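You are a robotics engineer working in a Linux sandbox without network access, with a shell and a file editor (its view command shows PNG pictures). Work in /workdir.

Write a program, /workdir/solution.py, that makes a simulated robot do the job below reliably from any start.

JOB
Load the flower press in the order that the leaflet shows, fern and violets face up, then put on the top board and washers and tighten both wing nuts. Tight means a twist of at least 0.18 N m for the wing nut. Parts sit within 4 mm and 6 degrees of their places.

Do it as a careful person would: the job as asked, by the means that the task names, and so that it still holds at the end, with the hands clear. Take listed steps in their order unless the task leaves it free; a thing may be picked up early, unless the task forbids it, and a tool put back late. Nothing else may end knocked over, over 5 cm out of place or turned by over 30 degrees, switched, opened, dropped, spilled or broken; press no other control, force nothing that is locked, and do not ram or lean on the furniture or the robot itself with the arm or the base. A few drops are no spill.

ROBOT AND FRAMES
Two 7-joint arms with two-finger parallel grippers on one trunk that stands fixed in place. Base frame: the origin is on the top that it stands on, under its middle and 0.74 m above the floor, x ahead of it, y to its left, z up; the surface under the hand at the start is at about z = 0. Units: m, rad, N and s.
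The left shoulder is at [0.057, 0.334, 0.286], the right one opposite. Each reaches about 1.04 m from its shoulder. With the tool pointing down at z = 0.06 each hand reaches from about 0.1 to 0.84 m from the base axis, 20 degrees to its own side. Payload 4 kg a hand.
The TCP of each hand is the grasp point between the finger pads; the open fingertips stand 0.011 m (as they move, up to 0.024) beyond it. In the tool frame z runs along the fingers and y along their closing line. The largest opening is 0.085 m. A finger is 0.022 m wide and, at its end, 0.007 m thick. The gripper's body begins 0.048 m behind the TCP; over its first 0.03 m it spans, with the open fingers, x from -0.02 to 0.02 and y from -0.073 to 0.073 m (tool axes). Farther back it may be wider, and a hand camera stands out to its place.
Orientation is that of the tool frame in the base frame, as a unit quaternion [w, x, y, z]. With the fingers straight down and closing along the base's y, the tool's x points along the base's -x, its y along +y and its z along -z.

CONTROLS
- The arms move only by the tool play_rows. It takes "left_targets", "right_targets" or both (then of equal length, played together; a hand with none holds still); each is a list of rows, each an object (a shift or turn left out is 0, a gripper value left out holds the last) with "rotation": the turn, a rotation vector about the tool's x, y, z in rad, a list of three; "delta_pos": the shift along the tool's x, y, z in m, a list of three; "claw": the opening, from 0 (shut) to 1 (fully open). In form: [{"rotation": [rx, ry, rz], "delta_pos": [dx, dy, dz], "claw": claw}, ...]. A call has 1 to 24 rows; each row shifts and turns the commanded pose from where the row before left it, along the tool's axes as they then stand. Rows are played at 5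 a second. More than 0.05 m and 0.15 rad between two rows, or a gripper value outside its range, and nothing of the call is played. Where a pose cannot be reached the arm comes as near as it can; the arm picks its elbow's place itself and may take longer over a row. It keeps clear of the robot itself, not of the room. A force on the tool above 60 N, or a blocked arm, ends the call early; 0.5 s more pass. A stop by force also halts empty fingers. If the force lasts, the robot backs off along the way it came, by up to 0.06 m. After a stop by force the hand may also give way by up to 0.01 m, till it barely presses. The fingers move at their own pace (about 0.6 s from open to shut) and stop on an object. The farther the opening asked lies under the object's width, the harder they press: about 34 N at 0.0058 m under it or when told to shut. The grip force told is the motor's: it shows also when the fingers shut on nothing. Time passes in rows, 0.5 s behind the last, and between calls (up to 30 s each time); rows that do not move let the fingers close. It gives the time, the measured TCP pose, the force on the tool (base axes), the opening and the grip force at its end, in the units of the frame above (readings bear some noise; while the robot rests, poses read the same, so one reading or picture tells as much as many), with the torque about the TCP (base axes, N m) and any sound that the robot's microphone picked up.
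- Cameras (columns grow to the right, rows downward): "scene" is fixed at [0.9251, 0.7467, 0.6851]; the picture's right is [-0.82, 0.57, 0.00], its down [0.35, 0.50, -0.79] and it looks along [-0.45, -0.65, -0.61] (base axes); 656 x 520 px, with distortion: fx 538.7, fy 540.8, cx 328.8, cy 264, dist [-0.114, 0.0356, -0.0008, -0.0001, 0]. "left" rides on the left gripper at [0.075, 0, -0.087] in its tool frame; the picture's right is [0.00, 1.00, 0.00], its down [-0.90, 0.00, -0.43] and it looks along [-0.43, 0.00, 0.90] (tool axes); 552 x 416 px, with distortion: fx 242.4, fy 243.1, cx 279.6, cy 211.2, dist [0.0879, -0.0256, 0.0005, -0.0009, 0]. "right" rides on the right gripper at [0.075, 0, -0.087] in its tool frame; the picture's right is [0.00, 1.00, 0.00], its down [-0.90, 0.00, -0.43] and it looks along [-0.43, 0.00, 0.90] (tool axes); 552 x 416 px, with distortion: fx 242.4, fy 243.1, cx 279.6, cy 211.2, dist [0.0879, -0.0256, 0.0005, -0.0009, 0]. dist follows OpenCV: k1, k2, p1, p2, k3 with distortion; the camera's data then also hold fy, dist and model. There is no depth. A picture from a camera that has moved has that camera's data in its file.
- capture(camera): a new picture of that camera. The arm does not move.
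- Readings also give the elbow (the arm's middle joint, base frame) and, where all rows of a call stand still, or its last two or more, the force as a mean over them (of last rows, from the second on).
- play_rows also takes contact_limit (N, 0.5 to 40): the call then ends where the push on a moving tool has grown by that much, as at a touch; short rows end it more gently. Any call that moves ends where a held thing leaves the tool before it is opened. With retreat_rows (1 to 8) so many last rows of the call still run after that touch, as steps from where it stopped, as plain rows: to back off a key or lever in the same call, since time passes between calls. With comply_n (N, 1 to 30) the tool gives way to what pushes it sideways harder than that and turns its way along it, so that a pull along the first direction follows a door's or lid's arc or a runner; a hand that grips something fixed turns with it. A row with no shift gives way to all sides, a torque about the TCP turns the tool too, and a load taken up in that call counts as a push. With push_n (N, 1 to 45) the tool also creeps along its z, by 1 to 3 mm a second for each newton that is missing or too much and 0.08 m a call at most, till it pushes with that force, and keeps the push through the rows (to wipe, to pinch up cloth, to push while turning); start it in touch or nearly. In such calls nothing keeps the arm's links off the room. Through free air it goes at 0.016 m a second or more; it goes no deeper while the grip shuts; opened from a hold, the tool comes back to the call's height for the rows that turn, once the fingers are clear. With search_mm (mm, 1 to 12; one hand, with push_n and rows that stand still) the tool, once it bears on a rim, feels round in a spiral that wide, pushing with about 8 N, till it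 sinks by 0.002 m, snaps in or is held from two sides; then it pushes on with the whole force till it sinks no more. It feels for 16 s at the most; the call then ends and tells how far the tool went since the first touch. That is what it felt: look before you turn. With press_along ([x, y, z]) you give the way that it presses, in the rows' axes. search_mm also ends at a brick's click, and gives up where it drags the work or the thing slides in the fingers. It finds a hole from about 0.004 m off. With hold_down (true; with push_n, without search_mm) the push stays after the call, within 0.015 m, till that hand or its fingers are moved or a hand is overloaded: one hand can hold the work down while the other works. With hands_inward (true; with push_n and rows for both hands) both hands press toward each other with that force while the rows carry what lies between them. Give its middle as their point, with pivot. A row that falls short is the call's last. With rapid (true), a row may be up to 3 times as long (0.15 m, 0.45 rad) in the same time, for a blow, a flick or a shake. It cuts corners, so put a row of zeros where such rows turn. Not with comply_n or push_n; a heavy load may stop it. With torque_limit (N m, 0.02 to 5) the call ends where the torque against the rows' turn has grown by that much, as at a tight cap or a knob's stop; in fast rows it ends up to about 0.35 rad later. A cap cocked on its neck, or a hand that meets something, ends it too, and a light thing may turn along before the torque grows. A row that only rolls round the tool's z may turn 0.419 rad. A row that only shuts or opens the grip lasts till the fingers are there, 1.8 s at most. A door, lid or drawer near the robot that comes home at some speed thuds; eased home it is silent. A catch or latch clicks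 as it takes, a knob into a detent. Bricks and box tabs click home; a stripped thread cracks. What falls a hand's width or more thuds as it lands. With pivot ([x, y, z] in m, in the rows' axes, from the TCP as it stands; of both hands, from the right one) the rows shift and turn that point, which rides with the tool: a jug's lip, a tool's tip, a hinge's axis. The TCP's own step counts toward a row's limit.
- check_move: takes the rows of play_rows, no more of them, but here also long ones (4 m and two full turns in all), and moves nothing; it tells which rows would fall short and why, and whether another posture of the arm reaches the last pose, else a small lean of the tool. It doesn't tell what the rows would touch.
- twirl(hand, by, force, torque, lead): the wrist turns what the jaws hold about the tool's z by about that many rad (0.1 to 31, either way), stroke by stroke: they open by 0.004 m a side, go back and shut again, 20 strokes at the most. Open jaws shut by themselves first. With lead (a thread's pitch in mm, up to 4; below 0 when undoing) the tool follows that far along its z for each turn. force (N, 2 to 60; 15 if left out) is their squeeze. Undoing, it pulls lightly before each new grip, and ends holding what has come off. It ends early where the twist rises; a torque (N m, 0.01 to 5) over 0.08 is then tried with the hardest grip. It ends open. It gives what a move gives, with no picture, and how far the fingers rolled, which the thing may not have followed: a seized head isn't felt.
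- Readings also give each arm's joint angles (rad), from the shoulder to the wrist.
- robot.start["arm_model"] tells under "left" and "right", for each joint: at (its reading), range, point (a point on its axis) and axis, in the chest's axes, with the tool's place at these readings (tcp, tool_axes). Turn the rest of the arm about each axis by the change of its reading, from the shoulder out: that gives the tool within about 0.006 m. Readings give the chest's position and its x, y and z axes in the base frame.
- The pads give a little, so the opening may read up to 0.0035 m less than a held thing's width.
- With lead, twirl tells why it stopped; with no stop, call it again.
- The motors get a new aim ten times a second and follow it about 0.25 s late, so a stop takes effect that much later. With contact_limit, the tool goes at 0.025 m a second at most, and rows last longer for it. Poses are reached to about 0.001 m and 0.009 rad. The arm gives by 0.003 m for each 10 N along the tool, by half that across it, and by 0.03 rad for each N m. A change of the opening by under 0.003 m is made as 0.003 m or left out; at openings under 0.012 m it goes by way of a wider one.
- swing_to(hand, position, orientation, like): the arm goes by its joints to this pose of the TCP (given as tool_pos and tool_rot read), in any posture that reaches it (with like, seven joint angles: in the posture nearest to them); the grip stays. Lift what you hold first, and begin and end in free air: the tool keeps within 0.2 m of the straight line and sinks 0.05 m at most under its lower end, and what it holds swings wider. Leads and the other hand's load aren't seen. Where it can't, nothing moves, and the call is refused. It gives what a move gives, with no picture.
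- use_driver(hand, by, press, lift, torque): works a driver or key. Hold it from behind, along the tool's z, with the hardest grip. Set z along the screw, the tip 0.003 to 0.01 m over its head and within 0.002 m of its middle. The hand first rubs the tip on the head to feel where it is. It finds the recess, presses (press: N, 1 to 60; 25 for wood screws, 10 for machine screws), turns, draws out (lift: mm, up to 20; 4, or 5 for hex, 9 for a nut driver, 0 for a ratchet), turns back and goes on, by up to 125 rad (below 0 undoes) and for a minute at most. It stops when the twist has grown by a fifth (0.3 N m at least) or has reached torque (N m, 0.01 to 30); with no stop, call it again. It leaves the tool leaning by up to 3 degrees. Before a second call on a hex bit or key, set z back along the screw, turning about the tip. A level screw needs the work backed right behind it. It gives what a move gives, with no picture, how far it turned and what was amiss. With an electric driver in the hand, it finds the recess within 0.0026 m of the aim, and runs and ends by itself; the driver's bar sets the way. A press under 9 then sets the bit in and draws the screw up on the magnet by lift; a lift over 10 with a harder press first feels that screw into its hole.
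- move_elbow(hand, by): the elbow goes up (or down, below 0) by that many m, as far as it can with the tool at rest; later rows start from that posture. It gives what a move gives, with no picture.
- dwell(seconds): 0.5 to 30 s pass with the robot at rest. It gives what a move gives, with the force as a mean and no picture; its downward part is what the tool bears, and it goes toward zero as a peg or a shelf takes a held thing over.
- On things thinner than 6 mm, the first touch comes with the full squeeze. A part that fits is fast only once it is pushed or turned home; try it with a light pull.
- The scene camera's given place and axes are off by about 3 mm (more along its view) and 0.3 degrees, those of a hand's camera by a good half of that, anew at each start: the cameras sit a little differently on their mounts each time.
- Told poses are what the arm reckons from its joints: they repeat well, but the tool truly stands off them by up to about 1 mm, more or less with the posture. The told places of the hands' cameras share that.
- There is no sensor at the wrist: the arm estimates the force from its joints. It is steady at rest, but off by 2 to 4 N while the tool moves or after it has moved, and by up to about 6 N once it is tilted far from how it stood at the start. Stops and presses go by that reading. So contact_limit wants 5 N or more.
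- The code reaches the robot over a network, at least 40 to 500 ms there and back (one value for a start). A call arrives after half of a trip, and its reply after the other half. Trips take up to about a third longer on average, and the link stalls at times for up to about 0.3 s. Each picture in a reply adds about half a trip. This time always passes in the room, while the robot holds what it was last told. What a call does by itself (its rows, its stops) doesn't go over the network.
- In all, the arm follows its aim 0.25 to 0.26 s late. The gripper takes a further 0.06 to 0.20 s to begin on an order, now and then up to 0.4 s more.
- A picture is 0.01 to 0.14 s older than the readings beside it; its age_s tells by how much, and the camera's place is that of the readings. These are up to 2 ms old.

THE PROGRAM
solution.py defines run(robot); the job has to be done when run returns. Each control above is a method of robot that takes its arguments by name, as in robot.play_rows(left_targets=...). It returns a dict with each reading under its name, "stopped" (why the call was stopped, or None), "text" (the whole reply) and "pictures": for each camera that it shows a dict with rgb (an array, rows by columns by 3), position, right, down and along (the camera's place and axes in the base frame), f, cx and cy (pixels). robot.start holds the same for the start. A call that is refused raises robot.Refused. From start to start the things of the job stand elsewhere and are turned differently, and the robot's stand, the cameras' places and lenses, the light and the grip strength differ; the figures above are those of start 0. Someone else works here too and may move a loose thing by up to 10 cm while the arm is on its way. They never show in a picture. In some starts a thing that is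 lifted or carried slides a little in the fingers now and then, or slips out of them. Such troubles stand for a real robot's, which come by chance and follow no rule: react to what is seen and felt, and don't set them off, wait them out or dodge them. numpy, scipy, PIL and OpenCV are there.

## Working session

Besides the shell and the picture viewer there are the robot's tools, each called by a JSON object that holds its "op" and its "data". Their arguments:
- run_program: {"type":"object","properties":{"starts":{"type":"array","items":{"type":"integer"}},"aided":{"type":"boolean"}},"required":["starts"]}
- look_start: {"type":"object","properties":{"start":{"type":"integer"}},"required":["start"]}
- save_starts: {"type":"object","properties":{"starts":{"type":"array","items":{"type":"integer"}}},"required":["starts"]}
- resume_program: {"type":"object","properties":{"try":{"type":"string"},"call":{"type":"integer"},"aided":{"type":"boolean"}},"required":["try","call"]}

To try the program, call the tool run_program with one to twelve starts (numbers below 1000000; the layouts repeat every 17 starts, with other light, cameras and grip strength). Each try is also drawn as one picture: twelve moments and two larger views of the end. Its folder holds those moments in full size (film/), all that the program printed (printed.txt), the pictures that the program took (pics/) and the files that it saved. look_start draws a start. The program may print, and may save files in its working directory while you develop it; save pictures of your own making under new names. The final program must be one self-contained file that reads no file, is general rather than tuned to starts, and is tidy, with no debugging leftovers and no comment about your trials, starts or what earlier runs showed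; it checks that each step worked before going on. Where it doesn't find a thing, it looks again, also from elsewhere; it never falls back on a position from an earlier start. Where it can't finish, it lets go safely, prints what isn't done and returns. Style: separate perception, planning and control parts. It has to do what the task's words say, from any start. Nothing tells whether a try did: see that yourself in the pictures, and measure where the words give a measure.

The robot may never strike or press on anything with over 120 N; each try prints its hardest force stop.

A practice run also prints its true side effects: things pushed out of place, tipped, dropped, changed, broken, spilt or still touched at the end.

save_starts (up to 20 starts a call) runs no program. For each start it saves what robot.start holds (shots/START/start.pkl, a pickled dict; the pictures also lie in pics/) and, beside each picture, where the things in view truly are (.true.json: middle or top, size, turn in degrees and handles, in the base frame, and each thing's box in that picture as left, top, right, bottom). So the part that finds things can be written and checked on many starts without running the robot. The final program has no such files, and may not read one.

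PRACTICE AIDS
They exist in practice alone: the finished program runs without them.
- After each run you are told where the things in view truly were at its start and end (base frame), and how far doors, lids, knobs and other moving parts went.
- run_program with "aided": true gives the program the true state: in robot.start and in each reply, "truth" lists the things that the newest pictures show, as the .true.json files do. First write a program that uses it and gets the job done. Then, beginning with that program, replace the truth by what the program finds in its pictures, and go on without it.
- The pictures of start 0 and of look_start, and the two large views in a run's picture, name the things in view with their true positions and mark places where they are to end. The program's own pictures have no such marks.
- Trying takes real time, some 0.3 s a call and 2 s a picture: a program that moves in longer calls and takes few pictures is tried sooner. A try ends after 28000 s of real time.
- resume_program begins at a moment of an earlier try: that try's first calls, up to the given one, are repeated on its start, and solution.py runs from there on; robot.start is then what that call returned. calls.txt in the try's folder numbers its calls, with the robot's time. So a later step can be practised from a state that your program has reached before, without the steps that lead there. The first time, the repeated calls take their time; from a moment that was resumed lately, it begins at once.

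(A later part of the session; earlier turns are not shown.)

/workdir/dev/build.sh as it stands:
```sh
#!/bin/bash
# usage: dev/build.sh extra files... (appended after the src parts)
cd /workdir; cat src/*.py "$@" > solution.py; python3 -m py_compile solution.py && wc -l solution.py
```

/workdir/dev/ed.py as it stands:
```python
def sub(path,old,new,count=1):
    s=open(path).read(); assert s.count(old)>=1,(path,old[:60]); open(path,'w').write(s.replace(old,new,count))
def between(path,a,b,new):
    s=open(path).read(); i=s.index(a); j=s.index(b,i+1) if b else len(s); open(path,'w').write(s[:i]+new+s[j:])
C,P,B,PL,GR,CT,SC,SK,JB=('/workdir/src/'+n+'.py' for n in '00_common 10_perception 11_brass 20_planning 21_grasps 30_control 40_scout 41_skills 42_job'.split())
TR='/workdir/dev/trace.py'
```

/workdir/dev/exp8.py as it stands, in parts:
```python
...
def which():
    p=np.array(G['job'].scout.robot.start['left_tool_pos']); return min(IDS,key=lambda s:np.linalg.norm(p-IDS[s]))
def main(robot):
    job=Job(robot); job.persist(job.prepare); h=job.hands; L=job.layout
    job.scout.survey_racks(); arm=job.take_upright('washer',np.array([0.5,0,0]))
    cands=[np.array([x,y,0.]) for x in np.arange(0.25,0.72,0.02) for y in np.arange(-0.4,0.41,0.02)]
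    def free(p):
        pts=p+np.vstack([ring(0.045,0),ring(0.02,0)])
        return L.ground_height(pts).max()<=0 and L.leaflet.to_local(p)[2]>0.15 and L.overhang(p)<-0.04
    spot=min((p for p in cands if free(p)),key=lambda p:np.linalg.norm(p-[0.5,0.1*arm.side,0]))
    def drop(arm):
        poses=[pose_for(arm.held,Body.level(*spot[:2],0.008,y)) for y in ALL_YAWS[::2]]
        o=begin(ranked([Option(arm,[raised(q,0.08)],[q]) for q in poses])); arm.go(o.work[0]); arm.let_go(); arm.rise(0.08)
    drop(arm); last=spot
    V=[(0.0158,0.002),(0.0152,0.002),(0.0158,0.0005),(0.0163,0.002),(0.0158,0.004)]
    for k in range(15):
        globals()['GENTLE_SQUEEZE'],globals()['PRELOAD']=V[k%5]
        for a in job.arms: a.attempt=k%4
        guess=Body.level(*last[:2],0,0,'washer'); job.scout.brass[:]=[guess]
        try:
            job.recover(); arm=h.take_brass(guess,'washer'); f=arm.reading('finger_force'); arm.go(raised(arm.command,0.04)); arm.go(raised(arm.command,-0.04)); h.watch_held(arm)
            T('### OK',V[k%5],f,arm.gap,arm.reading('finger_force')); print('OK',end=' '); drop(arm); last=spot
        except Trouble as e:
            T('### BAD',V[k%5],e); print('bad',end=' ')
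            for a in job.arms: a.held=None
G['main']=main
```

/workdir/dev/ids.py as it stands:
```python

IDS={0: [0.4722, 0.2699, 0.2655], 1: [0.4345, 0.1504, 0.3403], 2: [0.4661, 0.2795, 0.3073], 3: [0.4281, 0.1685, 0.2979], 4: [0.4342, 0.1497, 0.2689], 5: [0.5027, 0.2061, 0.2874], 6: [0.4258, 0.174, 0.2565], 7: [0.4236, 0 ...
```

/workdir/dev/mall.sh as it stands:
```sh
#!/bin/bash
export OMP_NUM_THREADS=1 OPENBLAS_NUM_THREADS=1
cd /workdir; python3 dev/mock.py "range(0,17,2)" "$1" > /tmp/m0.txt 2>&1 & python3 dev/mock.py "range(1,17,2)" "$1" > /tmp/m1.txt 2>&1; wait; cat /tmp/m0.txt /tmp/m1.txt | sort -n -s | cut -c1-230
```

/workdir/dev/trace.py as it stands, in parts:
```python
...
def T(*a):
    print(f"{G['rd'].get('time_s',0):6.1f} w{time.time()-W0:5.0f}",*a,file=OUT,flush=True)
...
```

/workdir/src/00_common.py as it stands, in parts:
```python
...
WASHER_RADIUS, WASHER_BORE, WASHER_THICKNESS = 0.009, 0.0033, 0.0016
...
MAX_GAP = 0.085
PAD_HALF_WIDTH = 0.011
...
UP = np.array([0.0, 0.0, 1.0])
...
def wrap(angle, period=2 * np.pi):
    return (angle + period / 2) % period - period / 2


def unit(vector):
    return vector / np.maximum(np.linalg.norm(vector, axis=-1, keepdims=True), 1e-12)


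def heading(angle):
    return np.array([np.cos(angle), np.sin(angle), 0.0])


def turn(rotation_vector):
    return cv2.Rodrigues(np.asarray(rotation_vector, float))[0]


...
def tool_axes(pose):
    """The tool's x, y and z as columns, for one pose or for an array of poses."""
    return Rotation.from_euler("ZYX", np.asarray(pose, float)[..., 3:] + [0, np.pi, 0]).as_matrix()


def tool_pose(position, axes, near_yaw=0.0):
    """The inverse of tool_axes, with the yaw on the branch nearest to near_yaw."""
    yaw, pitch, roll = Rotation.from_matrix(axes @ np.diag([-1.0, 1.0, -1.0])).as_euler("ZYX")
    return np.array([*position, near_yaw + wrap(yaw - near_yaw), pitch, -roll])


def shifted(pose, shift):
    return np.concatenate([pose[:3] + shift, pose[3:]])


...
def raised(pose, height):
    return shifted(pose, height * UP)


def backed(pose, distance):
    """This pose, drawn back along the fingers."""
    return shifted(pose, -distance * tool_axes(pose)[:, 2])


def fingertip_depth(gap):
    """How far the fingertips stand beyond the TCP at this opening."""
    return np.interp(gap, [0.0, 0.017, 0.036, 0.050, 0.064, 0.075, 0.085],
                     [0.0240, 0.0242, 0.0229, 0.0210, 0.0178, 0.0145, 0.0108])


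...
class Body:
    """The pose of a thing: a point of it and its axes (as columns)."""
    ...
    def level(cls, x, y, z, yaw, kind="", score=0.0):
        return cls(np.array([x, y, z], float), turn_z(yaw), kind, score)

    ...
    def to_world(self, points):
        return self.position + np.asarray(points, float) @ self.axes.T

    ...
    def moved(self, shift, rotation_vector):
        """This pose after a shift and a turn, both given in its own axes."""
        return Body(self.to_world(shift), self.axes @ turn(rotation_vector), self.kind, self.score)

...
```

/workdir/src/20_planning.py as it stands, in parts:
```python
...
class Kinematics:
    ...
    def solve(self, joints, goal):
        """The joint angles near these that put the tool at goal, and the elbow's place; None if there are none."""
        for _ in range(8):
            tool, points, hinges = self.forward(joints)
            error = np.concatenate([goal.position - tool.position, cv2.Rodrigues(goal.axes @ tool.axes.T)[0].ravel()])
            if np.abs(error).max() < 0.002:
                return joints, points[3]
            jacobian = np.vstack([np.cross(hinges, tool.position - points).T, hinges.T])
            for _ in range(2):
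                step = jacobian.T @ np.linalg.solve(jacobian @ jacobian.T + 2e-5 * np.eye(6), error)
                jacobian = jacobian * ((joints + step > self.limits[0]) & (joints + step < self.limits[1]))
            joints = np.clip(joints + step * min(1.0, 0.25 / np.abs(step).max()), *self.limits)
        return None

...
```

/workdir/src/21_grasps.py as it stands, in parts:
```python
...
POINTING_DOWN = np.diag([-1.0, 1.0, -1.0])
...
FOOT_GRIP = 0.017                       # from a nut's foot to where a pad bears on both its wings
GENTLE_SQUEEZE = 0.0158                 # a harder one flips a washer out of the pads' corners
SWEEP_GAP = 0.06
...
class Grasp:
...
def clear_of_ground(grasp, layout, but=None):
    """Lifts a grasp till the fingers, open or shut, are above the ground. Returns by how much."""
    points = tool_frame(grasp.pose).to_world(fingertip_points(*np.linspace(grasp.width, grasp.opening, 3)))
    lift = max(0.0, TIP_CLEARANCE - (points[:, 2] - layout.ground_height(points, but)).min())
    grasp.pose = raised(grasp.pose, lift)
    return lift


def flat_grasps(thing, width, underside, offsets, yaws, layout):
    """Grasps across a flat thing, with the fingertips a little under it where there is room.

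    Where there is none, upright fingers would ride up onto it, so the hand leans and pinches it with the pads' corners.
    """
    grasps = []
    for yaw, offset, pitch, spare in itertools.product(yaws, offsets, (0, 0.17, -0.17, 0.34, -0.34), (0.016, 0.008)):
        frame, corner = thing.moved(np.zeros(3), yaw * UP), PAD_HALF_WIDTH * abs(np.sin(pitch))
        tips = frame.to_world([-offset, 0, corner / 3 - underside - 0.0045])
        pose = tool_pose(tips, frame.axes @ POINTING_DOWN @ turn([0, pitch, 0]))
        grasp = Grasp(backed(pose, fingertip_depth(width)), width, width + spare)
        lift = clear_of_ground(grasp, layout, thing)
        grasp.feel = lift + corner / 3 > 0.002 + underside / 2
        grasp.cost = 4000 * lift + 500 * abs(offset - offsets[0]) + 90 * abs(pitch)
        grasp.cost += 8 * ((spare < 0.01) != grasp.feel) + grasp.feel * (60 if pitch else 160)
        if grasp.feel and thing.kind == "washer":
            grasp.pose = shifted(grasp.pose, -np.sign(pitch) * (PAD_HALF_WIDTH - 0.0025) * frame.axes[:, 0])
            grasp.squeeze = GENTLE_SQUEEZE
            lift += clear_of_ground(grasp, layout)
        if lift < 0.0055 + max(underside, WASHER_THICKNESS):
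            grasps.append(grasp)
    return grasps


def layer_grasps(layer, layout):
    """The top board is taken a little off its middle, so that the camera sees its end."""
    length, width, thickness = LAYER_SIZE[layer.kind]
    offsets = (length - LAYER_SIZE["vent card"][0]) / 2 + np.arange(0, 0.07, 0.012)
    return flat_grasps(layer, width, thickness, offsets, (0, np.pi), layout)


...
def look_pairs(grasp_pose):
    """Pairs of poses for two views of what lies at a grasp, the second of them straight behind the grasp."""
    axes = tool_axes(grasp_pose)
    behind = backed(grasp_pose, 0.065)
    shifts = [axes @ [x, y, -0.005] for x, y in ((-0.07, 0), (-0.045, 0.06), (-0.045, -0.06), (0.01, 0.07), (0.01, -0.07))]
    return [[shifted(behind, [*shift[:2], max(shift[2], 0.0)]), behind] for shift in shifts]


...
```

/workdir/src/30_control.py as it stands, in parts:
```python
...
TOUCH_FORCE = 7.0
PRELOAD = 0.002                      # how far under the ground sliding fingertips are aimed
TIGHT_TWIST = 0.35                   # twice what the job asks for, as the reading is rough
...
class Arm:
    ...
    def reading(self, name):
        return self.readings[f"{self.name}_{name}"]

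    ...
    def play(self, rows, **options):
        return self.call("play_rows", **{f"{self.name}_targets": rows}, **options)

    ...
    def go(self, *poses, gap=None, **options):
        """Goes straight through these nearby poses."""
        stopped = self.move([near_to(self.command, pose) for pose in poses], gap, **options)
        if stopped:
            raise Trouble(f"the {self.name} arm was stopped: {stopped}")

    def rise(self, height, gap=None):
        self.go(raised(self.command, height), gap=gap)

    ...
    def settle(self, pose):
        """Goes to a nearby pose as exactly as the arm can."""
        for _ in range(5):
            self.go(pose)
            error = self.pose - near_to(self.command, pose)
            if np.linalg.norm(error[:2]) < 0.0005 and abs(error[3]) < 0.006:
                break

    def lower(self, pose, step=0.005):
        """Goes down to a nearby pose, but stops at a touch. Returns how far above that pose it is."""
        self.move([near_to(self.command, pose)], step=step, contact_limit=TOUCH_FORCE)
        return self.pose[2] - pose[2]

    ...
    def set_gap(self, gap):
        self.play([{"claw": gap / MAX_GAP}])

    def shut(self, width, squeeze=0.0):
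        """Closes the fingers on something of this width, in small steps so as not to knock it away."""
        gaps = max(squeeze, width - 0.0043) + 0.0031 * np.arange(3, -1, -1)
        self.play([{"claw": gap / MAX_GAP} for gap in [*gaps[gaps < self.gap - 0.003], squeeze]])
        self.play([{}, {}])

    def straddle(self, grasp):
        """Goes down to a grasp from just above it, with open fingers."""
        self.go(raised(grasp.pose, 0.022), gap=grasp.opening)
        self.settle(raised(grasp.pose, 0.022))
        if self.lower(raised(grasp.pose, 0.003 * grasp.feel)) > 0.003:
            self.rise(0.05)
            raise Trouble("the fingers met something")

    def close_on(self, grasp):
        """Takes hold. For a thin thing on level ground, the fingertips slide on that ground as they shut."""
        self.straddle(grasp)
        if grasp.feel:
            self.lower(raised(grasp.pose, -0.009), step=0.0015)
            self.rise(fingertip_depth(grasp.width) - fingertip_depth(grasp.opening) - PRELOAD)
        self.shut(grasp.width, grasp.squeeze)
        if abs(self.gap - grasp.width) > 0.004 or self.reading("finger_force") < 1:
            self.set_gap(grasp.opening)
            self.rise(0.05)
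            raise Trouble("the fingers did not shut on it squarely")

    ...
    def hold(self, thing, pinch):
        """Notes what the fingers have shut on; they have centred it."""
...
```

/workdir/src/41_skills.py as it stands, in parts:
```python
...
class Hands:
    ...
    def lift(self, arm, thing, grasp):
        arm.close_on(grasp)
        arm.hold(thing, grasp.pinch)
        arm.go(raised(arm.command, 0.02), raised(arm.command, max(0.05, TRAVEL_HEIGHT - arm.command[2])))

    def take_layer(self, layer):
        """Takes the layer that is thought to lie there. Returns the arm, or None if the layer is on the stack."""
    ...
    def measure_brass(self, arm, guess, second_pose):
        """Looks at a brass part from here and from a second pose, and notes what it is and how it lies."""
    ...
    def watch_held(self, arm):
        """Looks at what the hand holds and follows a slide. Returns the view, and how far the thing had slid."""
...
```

```bash
cd /workdir && python3 - <<'EOF'
s=open('dev/exp8.py').read()
a=s.index("    V=[(0.0158"); b=s.index("G['main']")
s=s[:a]+'''    rng=np.random.default_rng(which()); V=list(itertools.product((0,0.1,0.2,0.45),(0.0003,-0.0002,-0.0015),(0.0,0.0142,0.0152))); rng.shuffle(V)
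    yaw0=arm.command[3]; w=0.018
    def st(): return f"z{(arm.pose[2]-G['z'])*1000:.1f} g{arm.gap*1000:.1f} f{arm.reading('finger_force')}"
    for pitch,hover,final in V:
        try:
            part=None
            for k in range(4):
                guess=Body.level(*last[:2],0,0,'washer'); h.scout.brass[:]=[guess]
                p1,p2=look_pairs(np.array([*last[:2],0.025,yaw0,0,0]))[0]; arm.go(p1,gap=0.065)
                with suppress(NotThere): part=h.measure_brass(arm,guess,p2)
                if part and part.kind=='washer' and part.tilt<0.2: break
                part=None; d=heading(yaw0+np.pi/2*(1+k)); p=np.array([*last[:2],0.035,yaw0,0,0])
                arm.go(raised(shifted(p,-0.02*d),0.03),gap=0.0); arm.go(shifted(p,-0.02*d)); arm.go(shifted(p,0.01*d),step=0.006); arm.rise(0.04)
            if part is None: T('### lost'); break
            c=last=part.position*[1,1,0]
            if np.linalg.norm(c-spot)>0.03:
                d=unit(spot-c); p=np.array([*c[:2],0.0235,np.arctan2(d[1],d[0])+np.pi/2,0,0]); p[3]=yaw0+wrap(p[3]-yaw0,np.pi)
                arm.go(raised(p,0.02),gap=0.0); arm.lower(raised(p,-0.003),step=0.002); arm.go(shifted(raised(arm.command,-0.001),spot-c),step=0.01); arm.rise(0.05); last=spot; T('### dragged'); continue
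            pose=np.array([c[0],c[1],0,yaw0,pitch,0]); A=tool_axes(pose); s=min((1,-1),key=lambda s:(A@[s*0.011,0,0])[2])
            corner=A@[s*0.011,0,fingertip_depth(w)]; back=(A@[s*(0.0085 if pitch<0.3 else 0.0098)*(pitch>0),0,fingertip_depth(w)])*[1,1,0]
            pose=shifted(pose,-back-corner[2]*UP)
            arm.go(raised(pose,0.03),gap=0.0235); arm.settle(raised(pose,0.008)); arm.lower(raised(pose,-0.009),step=0.0015)
            G['z']=z=arm.pose[2]+fingertip_depth(0.0165)-fingertip_depth(0.0235); goal=np.array([*pose[:2],z+hover,*pose[3:]])
            for _ in range(4):
                arm.go(goal)
                if hover<0 or abs(arm.pose[2]-goal[2])<0.0002: break
            log=[st()]
            for g in [0.0203,0.0172][:1 if final>0.0145 else 2]+[final]:
                arm.play([{'claw':g/MAX_GAP},{},{}])
            log.append(st()); out='ride' if arm.gap<0.001 or arm.pose[2]-z>0.0009 else 'flip' if arm.gap<0.005 else 'drop'
            if arm.gap>0.012:
                arm.hold(part,0.0)
                try:
                    arm.go(raised(arm.command,0.006),step=0.002); log.append(st()); arm.rise(0.06); arm.rise(-0.02); h.watch_held(arm); out='OK'; log.append(st())
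                    arm.go(shifted(raised(pose,0.003),spot-c)); last=spot
                except Trouble: pass
            arm.held=None; arm.set_gap(0.03); arm.command=arm.pose; arm.rise(0.04)
            T('###',out,pitch,hover,final,' | '.join(log)); print(out[0],end='')
        except Trouble as e: T('### trouble',e); arm.held=None; arm.command=arm.pose; arm.rise(0.03,gap=0.06)
'''+s[b:]
open('dev/exp9.py','w').write(s)
EOF
dev/build.sh dev/trace.py dev/ids.py dev/exp9.py
```

```text
2717 solution.py
```

{"op": "run_program", "data": {"starts": [0,3,5,4], "aided": true}}

```text
start 0: the program ran to its end; ended at 802 s after 726 calls; force stops 0; side effects: none; picture: runs/035_start0/film.png
truly, at the start (base frame, m): press base middle [0.45, 0.08, 0.032], turned 90.0 degrees; vent card middle [0.584, -0.146, 0.016], turned 92.0 degrees; fern blotter middle [0.439, 0.335, 0.015], turned 97.0 degrees; cover blotter middle [0.42, -0.152, 0.015], turned 92.0 degrees; vent card middle [0.338, -0.156, 0.016], turned 92.0 degrees; violet blotter middle [0.502, -0.149, 0.015], turned 92.0 degrees; cover blotter middle [0.601, 0.356, 0.015], turned 97.0 degrees; vent card middle [0.52, 0.345, 0.016], turned 97.0 degrees; top board middle [0.357, 0.324, 0.02], turned 97.0 degrees; washer middle [0.426, -0.286, 0.015], turned 92.0 degrees; washer middle [0.422, 0.468, 0.015], turned 97.0 degrees; wing nut middle [0.496, -0.302, 0.013], turned 64.0 degrees; wing nut middle [0.502, 0.478, 0.016], turned -173.0 degrees; left sheet rack middle [0.462, -0.177, 0.009], turned 92.0 degrees; right sheet rack middle [0.476, 0.366, 0.009], turned 97.0 degrees; flower press leaflet middle [0.175, -0.016, 0.133], turned 92.0 degrees
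truly, at the end (base frame, m): 
rOOdrOOOOrrrdOrrOrOOrOOrdOOOOOOOOdOrobot time 802.3 cpu 29 pics 116

start 3: the program ran to its end; ended at 872 s after 675 calls; force stops 0; side effects: none; picture: runs/035_start3/film.png
truly, at the start (base frame, m): press base middle [0.45, -0.02, 0.032], turned 90.0 degrees; vent card middle [0.598, -0.289, 0.016], turned 80.0 degrees; fern blotter middle [0.431, 0.245, 0.015], turned 96.0 degrees; cover blotter middle [0.437, -0.26, 0.015], turned 80.0 degrees; vent card middle [0.356, -0.246, 0.016], turned 80.0 degrees; violet blotter middle [0.518, -0.274, 0.015], turned 80.0 degrees; cover blotter middle [0.595, 0.263, 0.015], turned 96.0 degrees; vent card middle [0.513, 0.254, 0.016], turned 96.0 degrees; top board middle [0.35, 0.237, 0.02], turned 96.0 degrees; washer middle [0.414, -0.392, 0.015], turned 80.0 degrees; washer middle [0.418, 0.379, 0.015], turned 96.0 degrees; wing nut middle [0.515, -0.401, 0.013], turned 78.0 degrees; wing nut middle [0.497, 0.387, 0.016], turned -174.0 degrees; right sheet rack middle [0.469, 0.276, 0.009], turned 96.0 degrees; left sheet rack middle [0.473, -0.293, 0.009], turned 80.0 degrees; flower press leaflet middle [0.17, -0.014, 0.133], turned 92.0 degrees
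truly, at the end (base frame, m): press base middle [0.45, -0.02, 0.032], turned 90.0 degrees; vent card middle [0.598, -0.289, 0.016], turned 80.0 degrees; fern blotter middle [0.431, 0.245, 0.015], turned 96.0 degrees; cover blotter middle [0.437, -0.26, 0.015], turned 80.0 degrees; vent card middle [0.356, -0.246, 0.016], turned 80.0 degrees; violet blotter middle [0.518, -0.274, 0.015], turned 80.0 degrees; cover blotter middle [0.595, 0.263, 0.015], turned 96.0 degrees; vent card middle [0.513, 0.254, 0.016], turned 96.0 degrees; top board middle [0.35, 0.237, 0.02], turned 96.0 degrees; washer middle [0.414, -0.392, 0.015], turned 80.0 degrees; washer middle [0.513, 0.085, 0.001], turned -7.0 degrees; wing nut middle [0.515, -0.401, 0.013], turned 78.0 degrees; wing nut middle [0.497, 0.387, 0.016], turned -174.0 degrees; right sheet rack middle [0.469, 0.276, 0.009], turned 96.0 degrees; flower press leaflet middle [0.17, -0.014, 0.133], turned 92.0 degrees; left sheet rack middle [0.473, -0.293, 0.009], turned 80.0 degrees
OrrrOrrrdOrOrOOdOrOOOrdrrrrOrrrrOddOrobot time 871.7 cpu 29 pics 110

start 5: the program ran to its end; ended at 933 s after 658 calls; force stops 0; side effects: none; picture: runs/035_start5/film.png
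truly, at the start (base frame, m): press base middle [0.418, -0.006, 0.032], turned 112.0 degrees; vent card middle [0.353, -0.261, 0.016], turned 43.0 degrees; fern blotter middle [0.599, 0.203, 0.015], turned 48.0 degrees; cover blotter middle [0.242, -0.141, 0.015], turned 43.0 degrees; vent card middle [0.186, -0.08, 0.016], turned 43.0 degrees; violet blotter middle [0.298, -0.201, 0.015], turned 43.0 degrees; cover blotter middle [0.722, 0.094, 0.015], turned 48.0 degrees; vent card middle [0.66, 0.149, 0.016], turned 48.0 degrees; top board middle [0.538, 0.258, 0.02], turned 48.0 degrees; washer middle [0.144, -0.233, 0.015], turned 43.0 degrees; washer middle [0.689, 0.303, 0.015], turned 48.0 degrees; wing nut middle [0.199, -0.291, 0.016], turned 133.0 degrees; wing nut middle [0.749, 0.249, 0.016], turned 138.0 degrees; right sheet rack middle [0.647, 0.195, 0.009], turned 48.0 degrees; flower press leaflet middle [0.227, 0.2, 0.133], turned 42.0 degrees; left sheet rack middle [0.251, -0.188, 0.009], turned 43.0 degrees
truly, at the end (base frame, m): press base middle [0.418, -0.006, 0.032], turned 112.0 degrees; vent card middle [0.353, -0.261, 0.016], turned 43.0 degrees; fern blotter middle [0.6, 0.204, 0.015], turned 48.0 degrees; cover blotter middle [0.242, -0.141, 0.015], turned 43.0 degrees; vent card middle [0.186, -0.08, 0.016], turned 43.0 degrees; violet blotter middle [0.298, -0.201, 0.015], turned 43.0 degrees; cover blotter middle [0.722, 0.094, 0.015], turned 48.0 degrees; vent card middle [0.661, 0.149, 0.016], turned 48.0 degrees; top board middle [0.539, 0.258, 0.02], turned 48.0 degrees; washer middle [0.144, -0.233, 0.015], turned 43.0 degrees; washer middle [0.505, 0.073, 0.001], turned -52.0 degrees; wing nut middle [0.199, -0.291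, 0.016], turned 133.0 degrees; wing nut middle [0.749, 0.25, 0.016], turned 138.0 degrees; right sheet rack middle [0.648, 0.196, 0.009], turned 48.0 degrees; flower press leaflet middle [0.227, 0.2, 0.133], turned 42.0 degrees; left sheet rack middle [0.251, -0.188, 0.009], turned 43.0 degrees
OrdrrrrOOdOOOOdrddOdOrdOOOOrrddOrrobot time 933.2 cpu 24 pics 102

start 4: the program ran to its end; ended at 784 s after 720 calls; force stops 0; side effects: none; picture: runs/035_start4/film.png
truly, at the start (base frame, m): press base middle [0.45, -0.02, 0.032], turned 90.0 degrees; vent card middle [0.608, -0.248, 0.016], turned 94.0 degrees; fern blotter middle [0.418, 0.235, 0.015], turned 83.0 degrees; cover blotter middle [0.444, -0.26, 0.015], turned 94.0 degrees; vent card middle [0.362, -0.266, 0.016], turned 94.0 degrees; violet blotter middle [0.526, -0.254, 0.015], turned 94.0 degrees; cover blotter middle [0.581, 0.216, 0.015], turned 83.0 degrees; vent card middle [0.499, 0.226, 0.016], turned 83.0 degrees; top board middle [0.336, 0.245, 0.02], turned 83.0 degrees; washer middle [0.455, -0.394, 0.015], turned 94.0 degrees; washer middle [0.434, 0.368, 0.015], turned 83.0 degrees; wing nut middle [0.525, -0.402, 0.013], turned -34.0 degrees; wing nut middle [0.514, 0.359, 0.016], turned 173.0 degrees; right sheet rack middle [0.462, 0.256, 0.009], turned 83.0 degrees; left sheet rack middle [0.487, -0.283, 0.009], turned 94.0 degrees; flower press leaflet middle [0.169, -0.026, 0.133], turned 89.0 degrees
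truly, at the end (base frame, m): press base middle [0.45, -0.02, 0.032], turned 90.0 degrees; vent card middle [0.608, -0.248, 0.016], turned 94.0 degrees; fern blotter middle [0.418, 0.235, 0.015], turned 83.0 degrees; cover blotter middle [0.444, -0.26, 0.015], turned 94.0 degrees; vent card middle [0.362, -0.266, 0.016], turned 94.0 degrees; violet blotter middle [0.526, -0.254, 0.015], turned 94.0 degrees; cover blotter middle [0.581, 0.216, 0.015], turned 83.0 degrees; vent card middle [0.499, 0.226, 0.016], turned 83.0 degrees; top board middle [0.336, 0.245, 0.02], turned 83.0 degrees; washer middle [0.455, -0.394, 0.015], turned 94.0 degrees; washer middle [0.548, 0.06, 0.001], turned 7.0 degrees; wing nut middle [0.525, -0.402, 0.013], turned -34.0 degrees; wing nut middle [0.514, 0.359, 0.016], turned 173.0 degrees; right sheet rack middle [0.462, 0.256, 0.009], turned 83.0 degrees; left sheet rack middle [0.487, -0.283, 0.009], turned 94.0 degrees; flower press leaflet middle [0.169, -0.026, 0.133], turned 89.0 degrees
drrrOrOOOdrOOOOrOrOdrdOOdOdrOOOOrrOdrobot time 784.1 cpu 28 pics 114
```

```bash
cd /workdir && grep -h "###" runs/035_start*/trace.txt | sed 's/.*### //' > /tmp/e9.txt; python3 - <<'EOF'
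import collections
rows=[l.split() for l in open('/tmp/e9.txt')]
print(collections.Counter(r[0] for r in rows))
rows=[r for r in rows if r[0] in('OK','ride','flip','drop')]
for idx in ((1,),(2,),(3,),(1,2),(1,3),(2,3)):
    d=collections.defaultdict(collections.Counter)
    for r in rows: d[tuple(float(r[i]) for i in idx)][r[0]]+=1
    print('--',idx)
    for k in sorted(d): print(k,' '.join(f"{o}:{d[k][o]}" for o in('OK','drop','ride','flip')))
EOF
```

```text
Counter({'OK': 66, 'ride': 49, 'drop': 25, 'dragged': 4})
-- (1,)
(0.0,) OK:0 drop:10 ride:25 flip:0
(0.1,) OK:12 drop:12 ride:12 flip:0
(0.2,) OK:25 drop:2 ride:6 flip:0
(0.45,) OK:29 drop:1 ride:6 flip:0
-- (2,)
(-0.0015,) OK:20 drop:10 ride:16 flip:0
(-0.0002,) OK:28 drop:6 ride:14 flip:0
(0.0003,) OK:18 drop:9 ride:19 flip:0
-- (3,)
(0.0,) OK:12 drop:4 ride:32 flip:0
(0.0142,) OK:25 drop:7 ride:13 flip:0
(0.0152,) OK:29 drop:14 ride:4 flip:0
-- (1, 2)
(0.0, -0.0015) OK:0 drop:3 ride:8 flip:0
(0.0, -0.0002) OK:0 drop:4 ride:8 flip:0
(0.0, 0.0003) OK:0 drop:3 ride:9 flip:0
(0.1, -0.0015) OK:3 drop:5 ride:4 flip:0
(0.1, -0.0002) OK:6 drop:2 ride:4 flip:0
(0.1, 0.0003) OK:3 drop:5 ride:4 flip:0
(0.2, -0.0015) OK:8 drop:2 ride:1 flip:0
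(0.2, -0.0002) OK:11 drop:0 ride:1 flip:0
(0.2, 0.0003) OK:6 drop:0 ride:4 flip:0
(0.45, -0.0015) OK:9 drop:0 ride:3 flip:0
(0.45, -0.0002) OK:11 drop:0 ride:1 flip:0
(0.45, 0.0003) OK:9 drop:1 ride:2 flip:0
-- (1, 3)
(0.0, 0.0) OK:0 drop:0 ride:12 flip:0
(0.0, 0.0142) OK:0 drop:1 ride:10 flip:0
(0.0, 0.0152) OK:0 drop:9 ride:3 flip:0
(0.1, 0.0) OK:1 drop:3 ride:8 flip:0
(0.1, 0.0142) OK:5 drop:4 ride:3 flip:0
(0.1, 0.0152) OK:6 drop:5 ride:1 flip:0
(0.2, 0.0) OK:5 drop:1 ride:6 flip:0
(0.2, 0.0142) OK:9 drop:1 ride:0 flip:0
(0.2, 0.0152) OK:11 drop:0 ride:0 flip:0
(0.45, 0.0) OK:6 drop:0 ride:6 flip:0
(0.45, 0.0142) OK:11 drop:1 ride:0 flip:0
(0.45, 0.0152) OK:12 drop:0 ride:0 flip:0
-- (2, 3)
(-0.0015, 0.0) OK:3 drop:4 ride:9 flip:0
(-0.0015, 0.0142) OK:8 drop:3 ride:4 flip:0
(-0.0015, 0.0152) OK:9 drop:3 ride:3 flip:0
(-0.0002, 0.0) OK:7 drop:0 ride:9 flip:0
(-0.0002, 0.0142) OK:10 drop:1 ride:5 flip:0
(-0.0002, 0.0152) OK:11 drop:5 ride:0 flip:0
(0.0003, 0.0) OK:2 drop:0 ride:14 flip:0
(0.0003, 0.0142) OK:7 drop:3 ride:4 flip:0
(0.0003, 0.0152) OK:9 drop:6 ride:1 flip:0
```

```bash
cd /workdir && grep "^OK 0.\(2\|45\) .* 0.0152" /tmp/e9.txt | head -12; python3 - <<'EOF'
exec(open('/workdir/dev/ed.py').read())
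between(GR,"def flat_grasps","def layer_grasps",'''def flat_grasps(thing, width, underside, offsets, yaws, layout):
    """Grasps across a flat thing, with the fingertips a little under it where there is room.

    Where there is none, upright fingers would ride up onto it, so the hand leans and pinches with its pads' corners.
    """
    grasps = []
    for yaw, offset, pitch, spare in itertools.product(yaws, offsets, (0, 0.17, -0.17, 0.34, -0.34), (0.016, 0.008)):
        frame, corner = thing.moved(np.zeros(3), yaw * UP), PAD_HALF_WIDTH * abs(np.sin(pitch))
        tips = frame.to_world([-offset, 0, corner / 3 - underside - 0.0045])
        pose = tool_pose(tips, frame.axes @ POINTING_DOWN @ turn([0, pitch, 0]))
        grasp = Grasp(backed(pose, fingertip_depth(width)), width, width + spare)
        lift = clear_of_ground(grasp, layout, thing)
        grasp.feel = lift + corner / 3 > 0.002 + underside / 2
        if grasp.feel and thing.kind == "washer":
            grasp.pose = shifted(grasp.pose, -np.sign(pitch) * (PAD_HALF_WIDTH - 0.0022) * frame.axes[:, 0])
            grasp.squeeze = GENTLE_SQUEEZE
            lift += clear_of_ground(grasp, layout)
        grasp.cost = 4000 * lift + 500 * abs(offset - offsets[0]) + 8 * ((spare < 0.01) != grasp.feel)
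        grasp.cost += 180 - 350 * abs(pitch) + 20 * (pitch < 0) if grasp.feel else 90 * abs(pitch)
        if lift - 2 * corner / 3 < 0.005 + max(underside, WASHER_THICKNESS):
            grasps.append(grasp)
    return grasps


''')
sub(GR,"GENTLE_SQUEEZE = 0.0158 ","GENTLE_SQUEEZE = 0.0150 ")
sub(GR,"a harder one flips a washer out of the pads' corners","a harder one drives the pads' corners up over a washer")
between(CT,"    def shut(self, width","    def straddle",'''    def shut(self, width, squeeze=0.0, pause=0):
        """Closes the fingers on something of this width, in small steps so as not to knock it away."""
        gaps = max(squeeze, width - 0.0043) + 0.0031 * np.arange(3, -1, -1)
        self.play([row for gap in [*gaps[gaps < self.gap - 0.003], squeeze] for row in [{"claw": gap / MAX_GAP}] + [{}] * pause])
        self.play([{}, {}])

''')
sub(CT,'''        self.shut(grasp.width, grasp.squeeze)
        if abs(self.gap - grasp.width) > 0.004 or self.reading("finger_force") < 1:''','''        self.shut(grasp.width, grasp.squeeze, pause=3 * grasp.feel)
        if abs(self.gap - grasp.width) > 0.004:''')
sub(CT,"PRELOAD = 0.002 ","PRELOAD = 0.0007")
sub(SK,'''        arm.hold(thing, grasp.pinch)
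''','''        arm.hold(thing, grasp.pinch)
        if grasp.feel:
            arm.go(raised(arm.command, 0.006), step=0.002)
''')
s=open('/workdir/dev/exp8.py').read()
s=s.replace("V=[(0.0158,0.002),(0.0152,0.002),(0.0158,0.0005),(0.0163,0.002),(0.0158,0.004)]","V=[(0.015,0.0007)]*5").replace("range(15)","range(8)")
open('/workdir/dev/exp8.py','w').write(s)
EOF
grep -n "grasp.feel" src/*.py | cut -c1-140; (dev/mall.sh 100 > /tmp/m100.txt 2>&1; tail -20 /tmp/m100.txt | cut -c1-220)
```

```text
OK 0.2 -0.0015 0.0152 z-0.4 g23.2 f0.1 | z-0.2 g16.4 f11.8 | z4.7 g16.4 f11.5 | z44.3 g16.4 f11.3
OK 0.2 0.0003 0.0152 z0.5 g23.2 f0.1 | z0.8 g15.2 f0.1 | z6.7 g15.2 f0.0 | z46.8 g15.2 f0.0
OK 0.45 -0.0015 0.0152 z-0.5 g24.0 f0.4 | z-0.4 g16.4 f2.6 | z3.9 g15.6 f0.0 | z44.4 g15.6 f0.0
OK 0.2 -0.0002 0.0152 z-0.4 g23.6 f0.0 | z-0.1 g16.4 f3.8 | z6.3 g16.4 f3.3 | z45.7 g16.4 f3.7
OK 0.45 -0.0002 0.0152 z-0.3 g23.6 f0.0 | z-0.0 g16.4 f2.5 | z6.4 g15.2 f0.0 | z45.9 g15.2 f0.1
OK 0.45 0.0003 0.0152 z0.5 g23.6 f0.0 | z0.6 g15.6 f0.2 | z7.0 g15.6 f0.0 | z46.1 g15.6 f0.0
OK 0.2 0.0003 0.0152 z0.5 g23.7 f0.0 | z0.8 g15.7 f0.0 | z6.6 g15.7 f0.1 | z46.4 g15.7 f0.1
OK 0.2 -0.0002 0.0152 z-0.2 g23.2 f0.1 | z0.6 g15.2 f0.8 | z6.2 g15.2 f0.1 | z46.1 g15.2 f0.1
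OK 0.45 -0.0002 0.0152 z-0.4 g23.7 f0.1 | z-0.2 g15.2 f0.1 | z5.8 g15.2 f0.1 | z45.7 g15.2 f0.1
OK 0.45 0.0003 0.0152 z0.4 g23.2 f0.1 | z0.4 g15.2 f0.1 | z6.6 g15.2 f0.1 | z46.3 g15.2 f0.1
OK 0.45 -0.0015 0.0152 z-0.4 g23.7 f0.1 | z0.7 g14.7 f0.0 | z4.1 g14.7 f0.1 | z44.6 g14.7 f0.0
OK 0.2 -0.0015 0.0152 z-0.3 g23.2 f0.0 | z0.4 g15.7 f1.0 | z4.5 g15.2 f0.1 | z44.7 g15.2 f0.0
src/21_grasps.py:60:        grasp.feel = lift + corner / 3 > 0.002 + underside / 2
src/21_grasps.py:61:        if grasp.feel and thing.kind == "washer":
src/21_grasps.py:65:        grasp.cost = 4000 * lift + 500 * abs(offset - offsets[0]) + 8 * ((spare < 0.01) != grasp.feel)
src/21_grasps.py:66:        grasp.cost += 180 - 350 * abs(pitch) + 20 * (pitch < 0) if grasp.feel else 90 * abs(pitch)
src/30_control.py:221:        if self.lower(raised(grasp.pose, 0.003 * grasp.feel)) > 0.003:
src/30_control.py:228:        if grasp.feel:
src/30_control.py:231:        self.shut(grasp.width, grasp.squeeze, pause=3 * grasp.feel)
src/41_skills.py:21:        if grasp.feel:
Traceback (most recent call last):
  File "/workdir/dev/mock.py", line 186, in <module>
    for seed in eval(sys.argv[2]):
                ~~~~^^^^^^^^^^^^^
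TypeError: 'int' object is not iterable
Traceback (most recent call last):
  File "/workdir/dev/mock.py", line 186, in <module>
    for seed in eval(sys.argv[2]):
                ~~~~^^^^^^^^^^^^^
TypeError: 'int' object is not iterable
```

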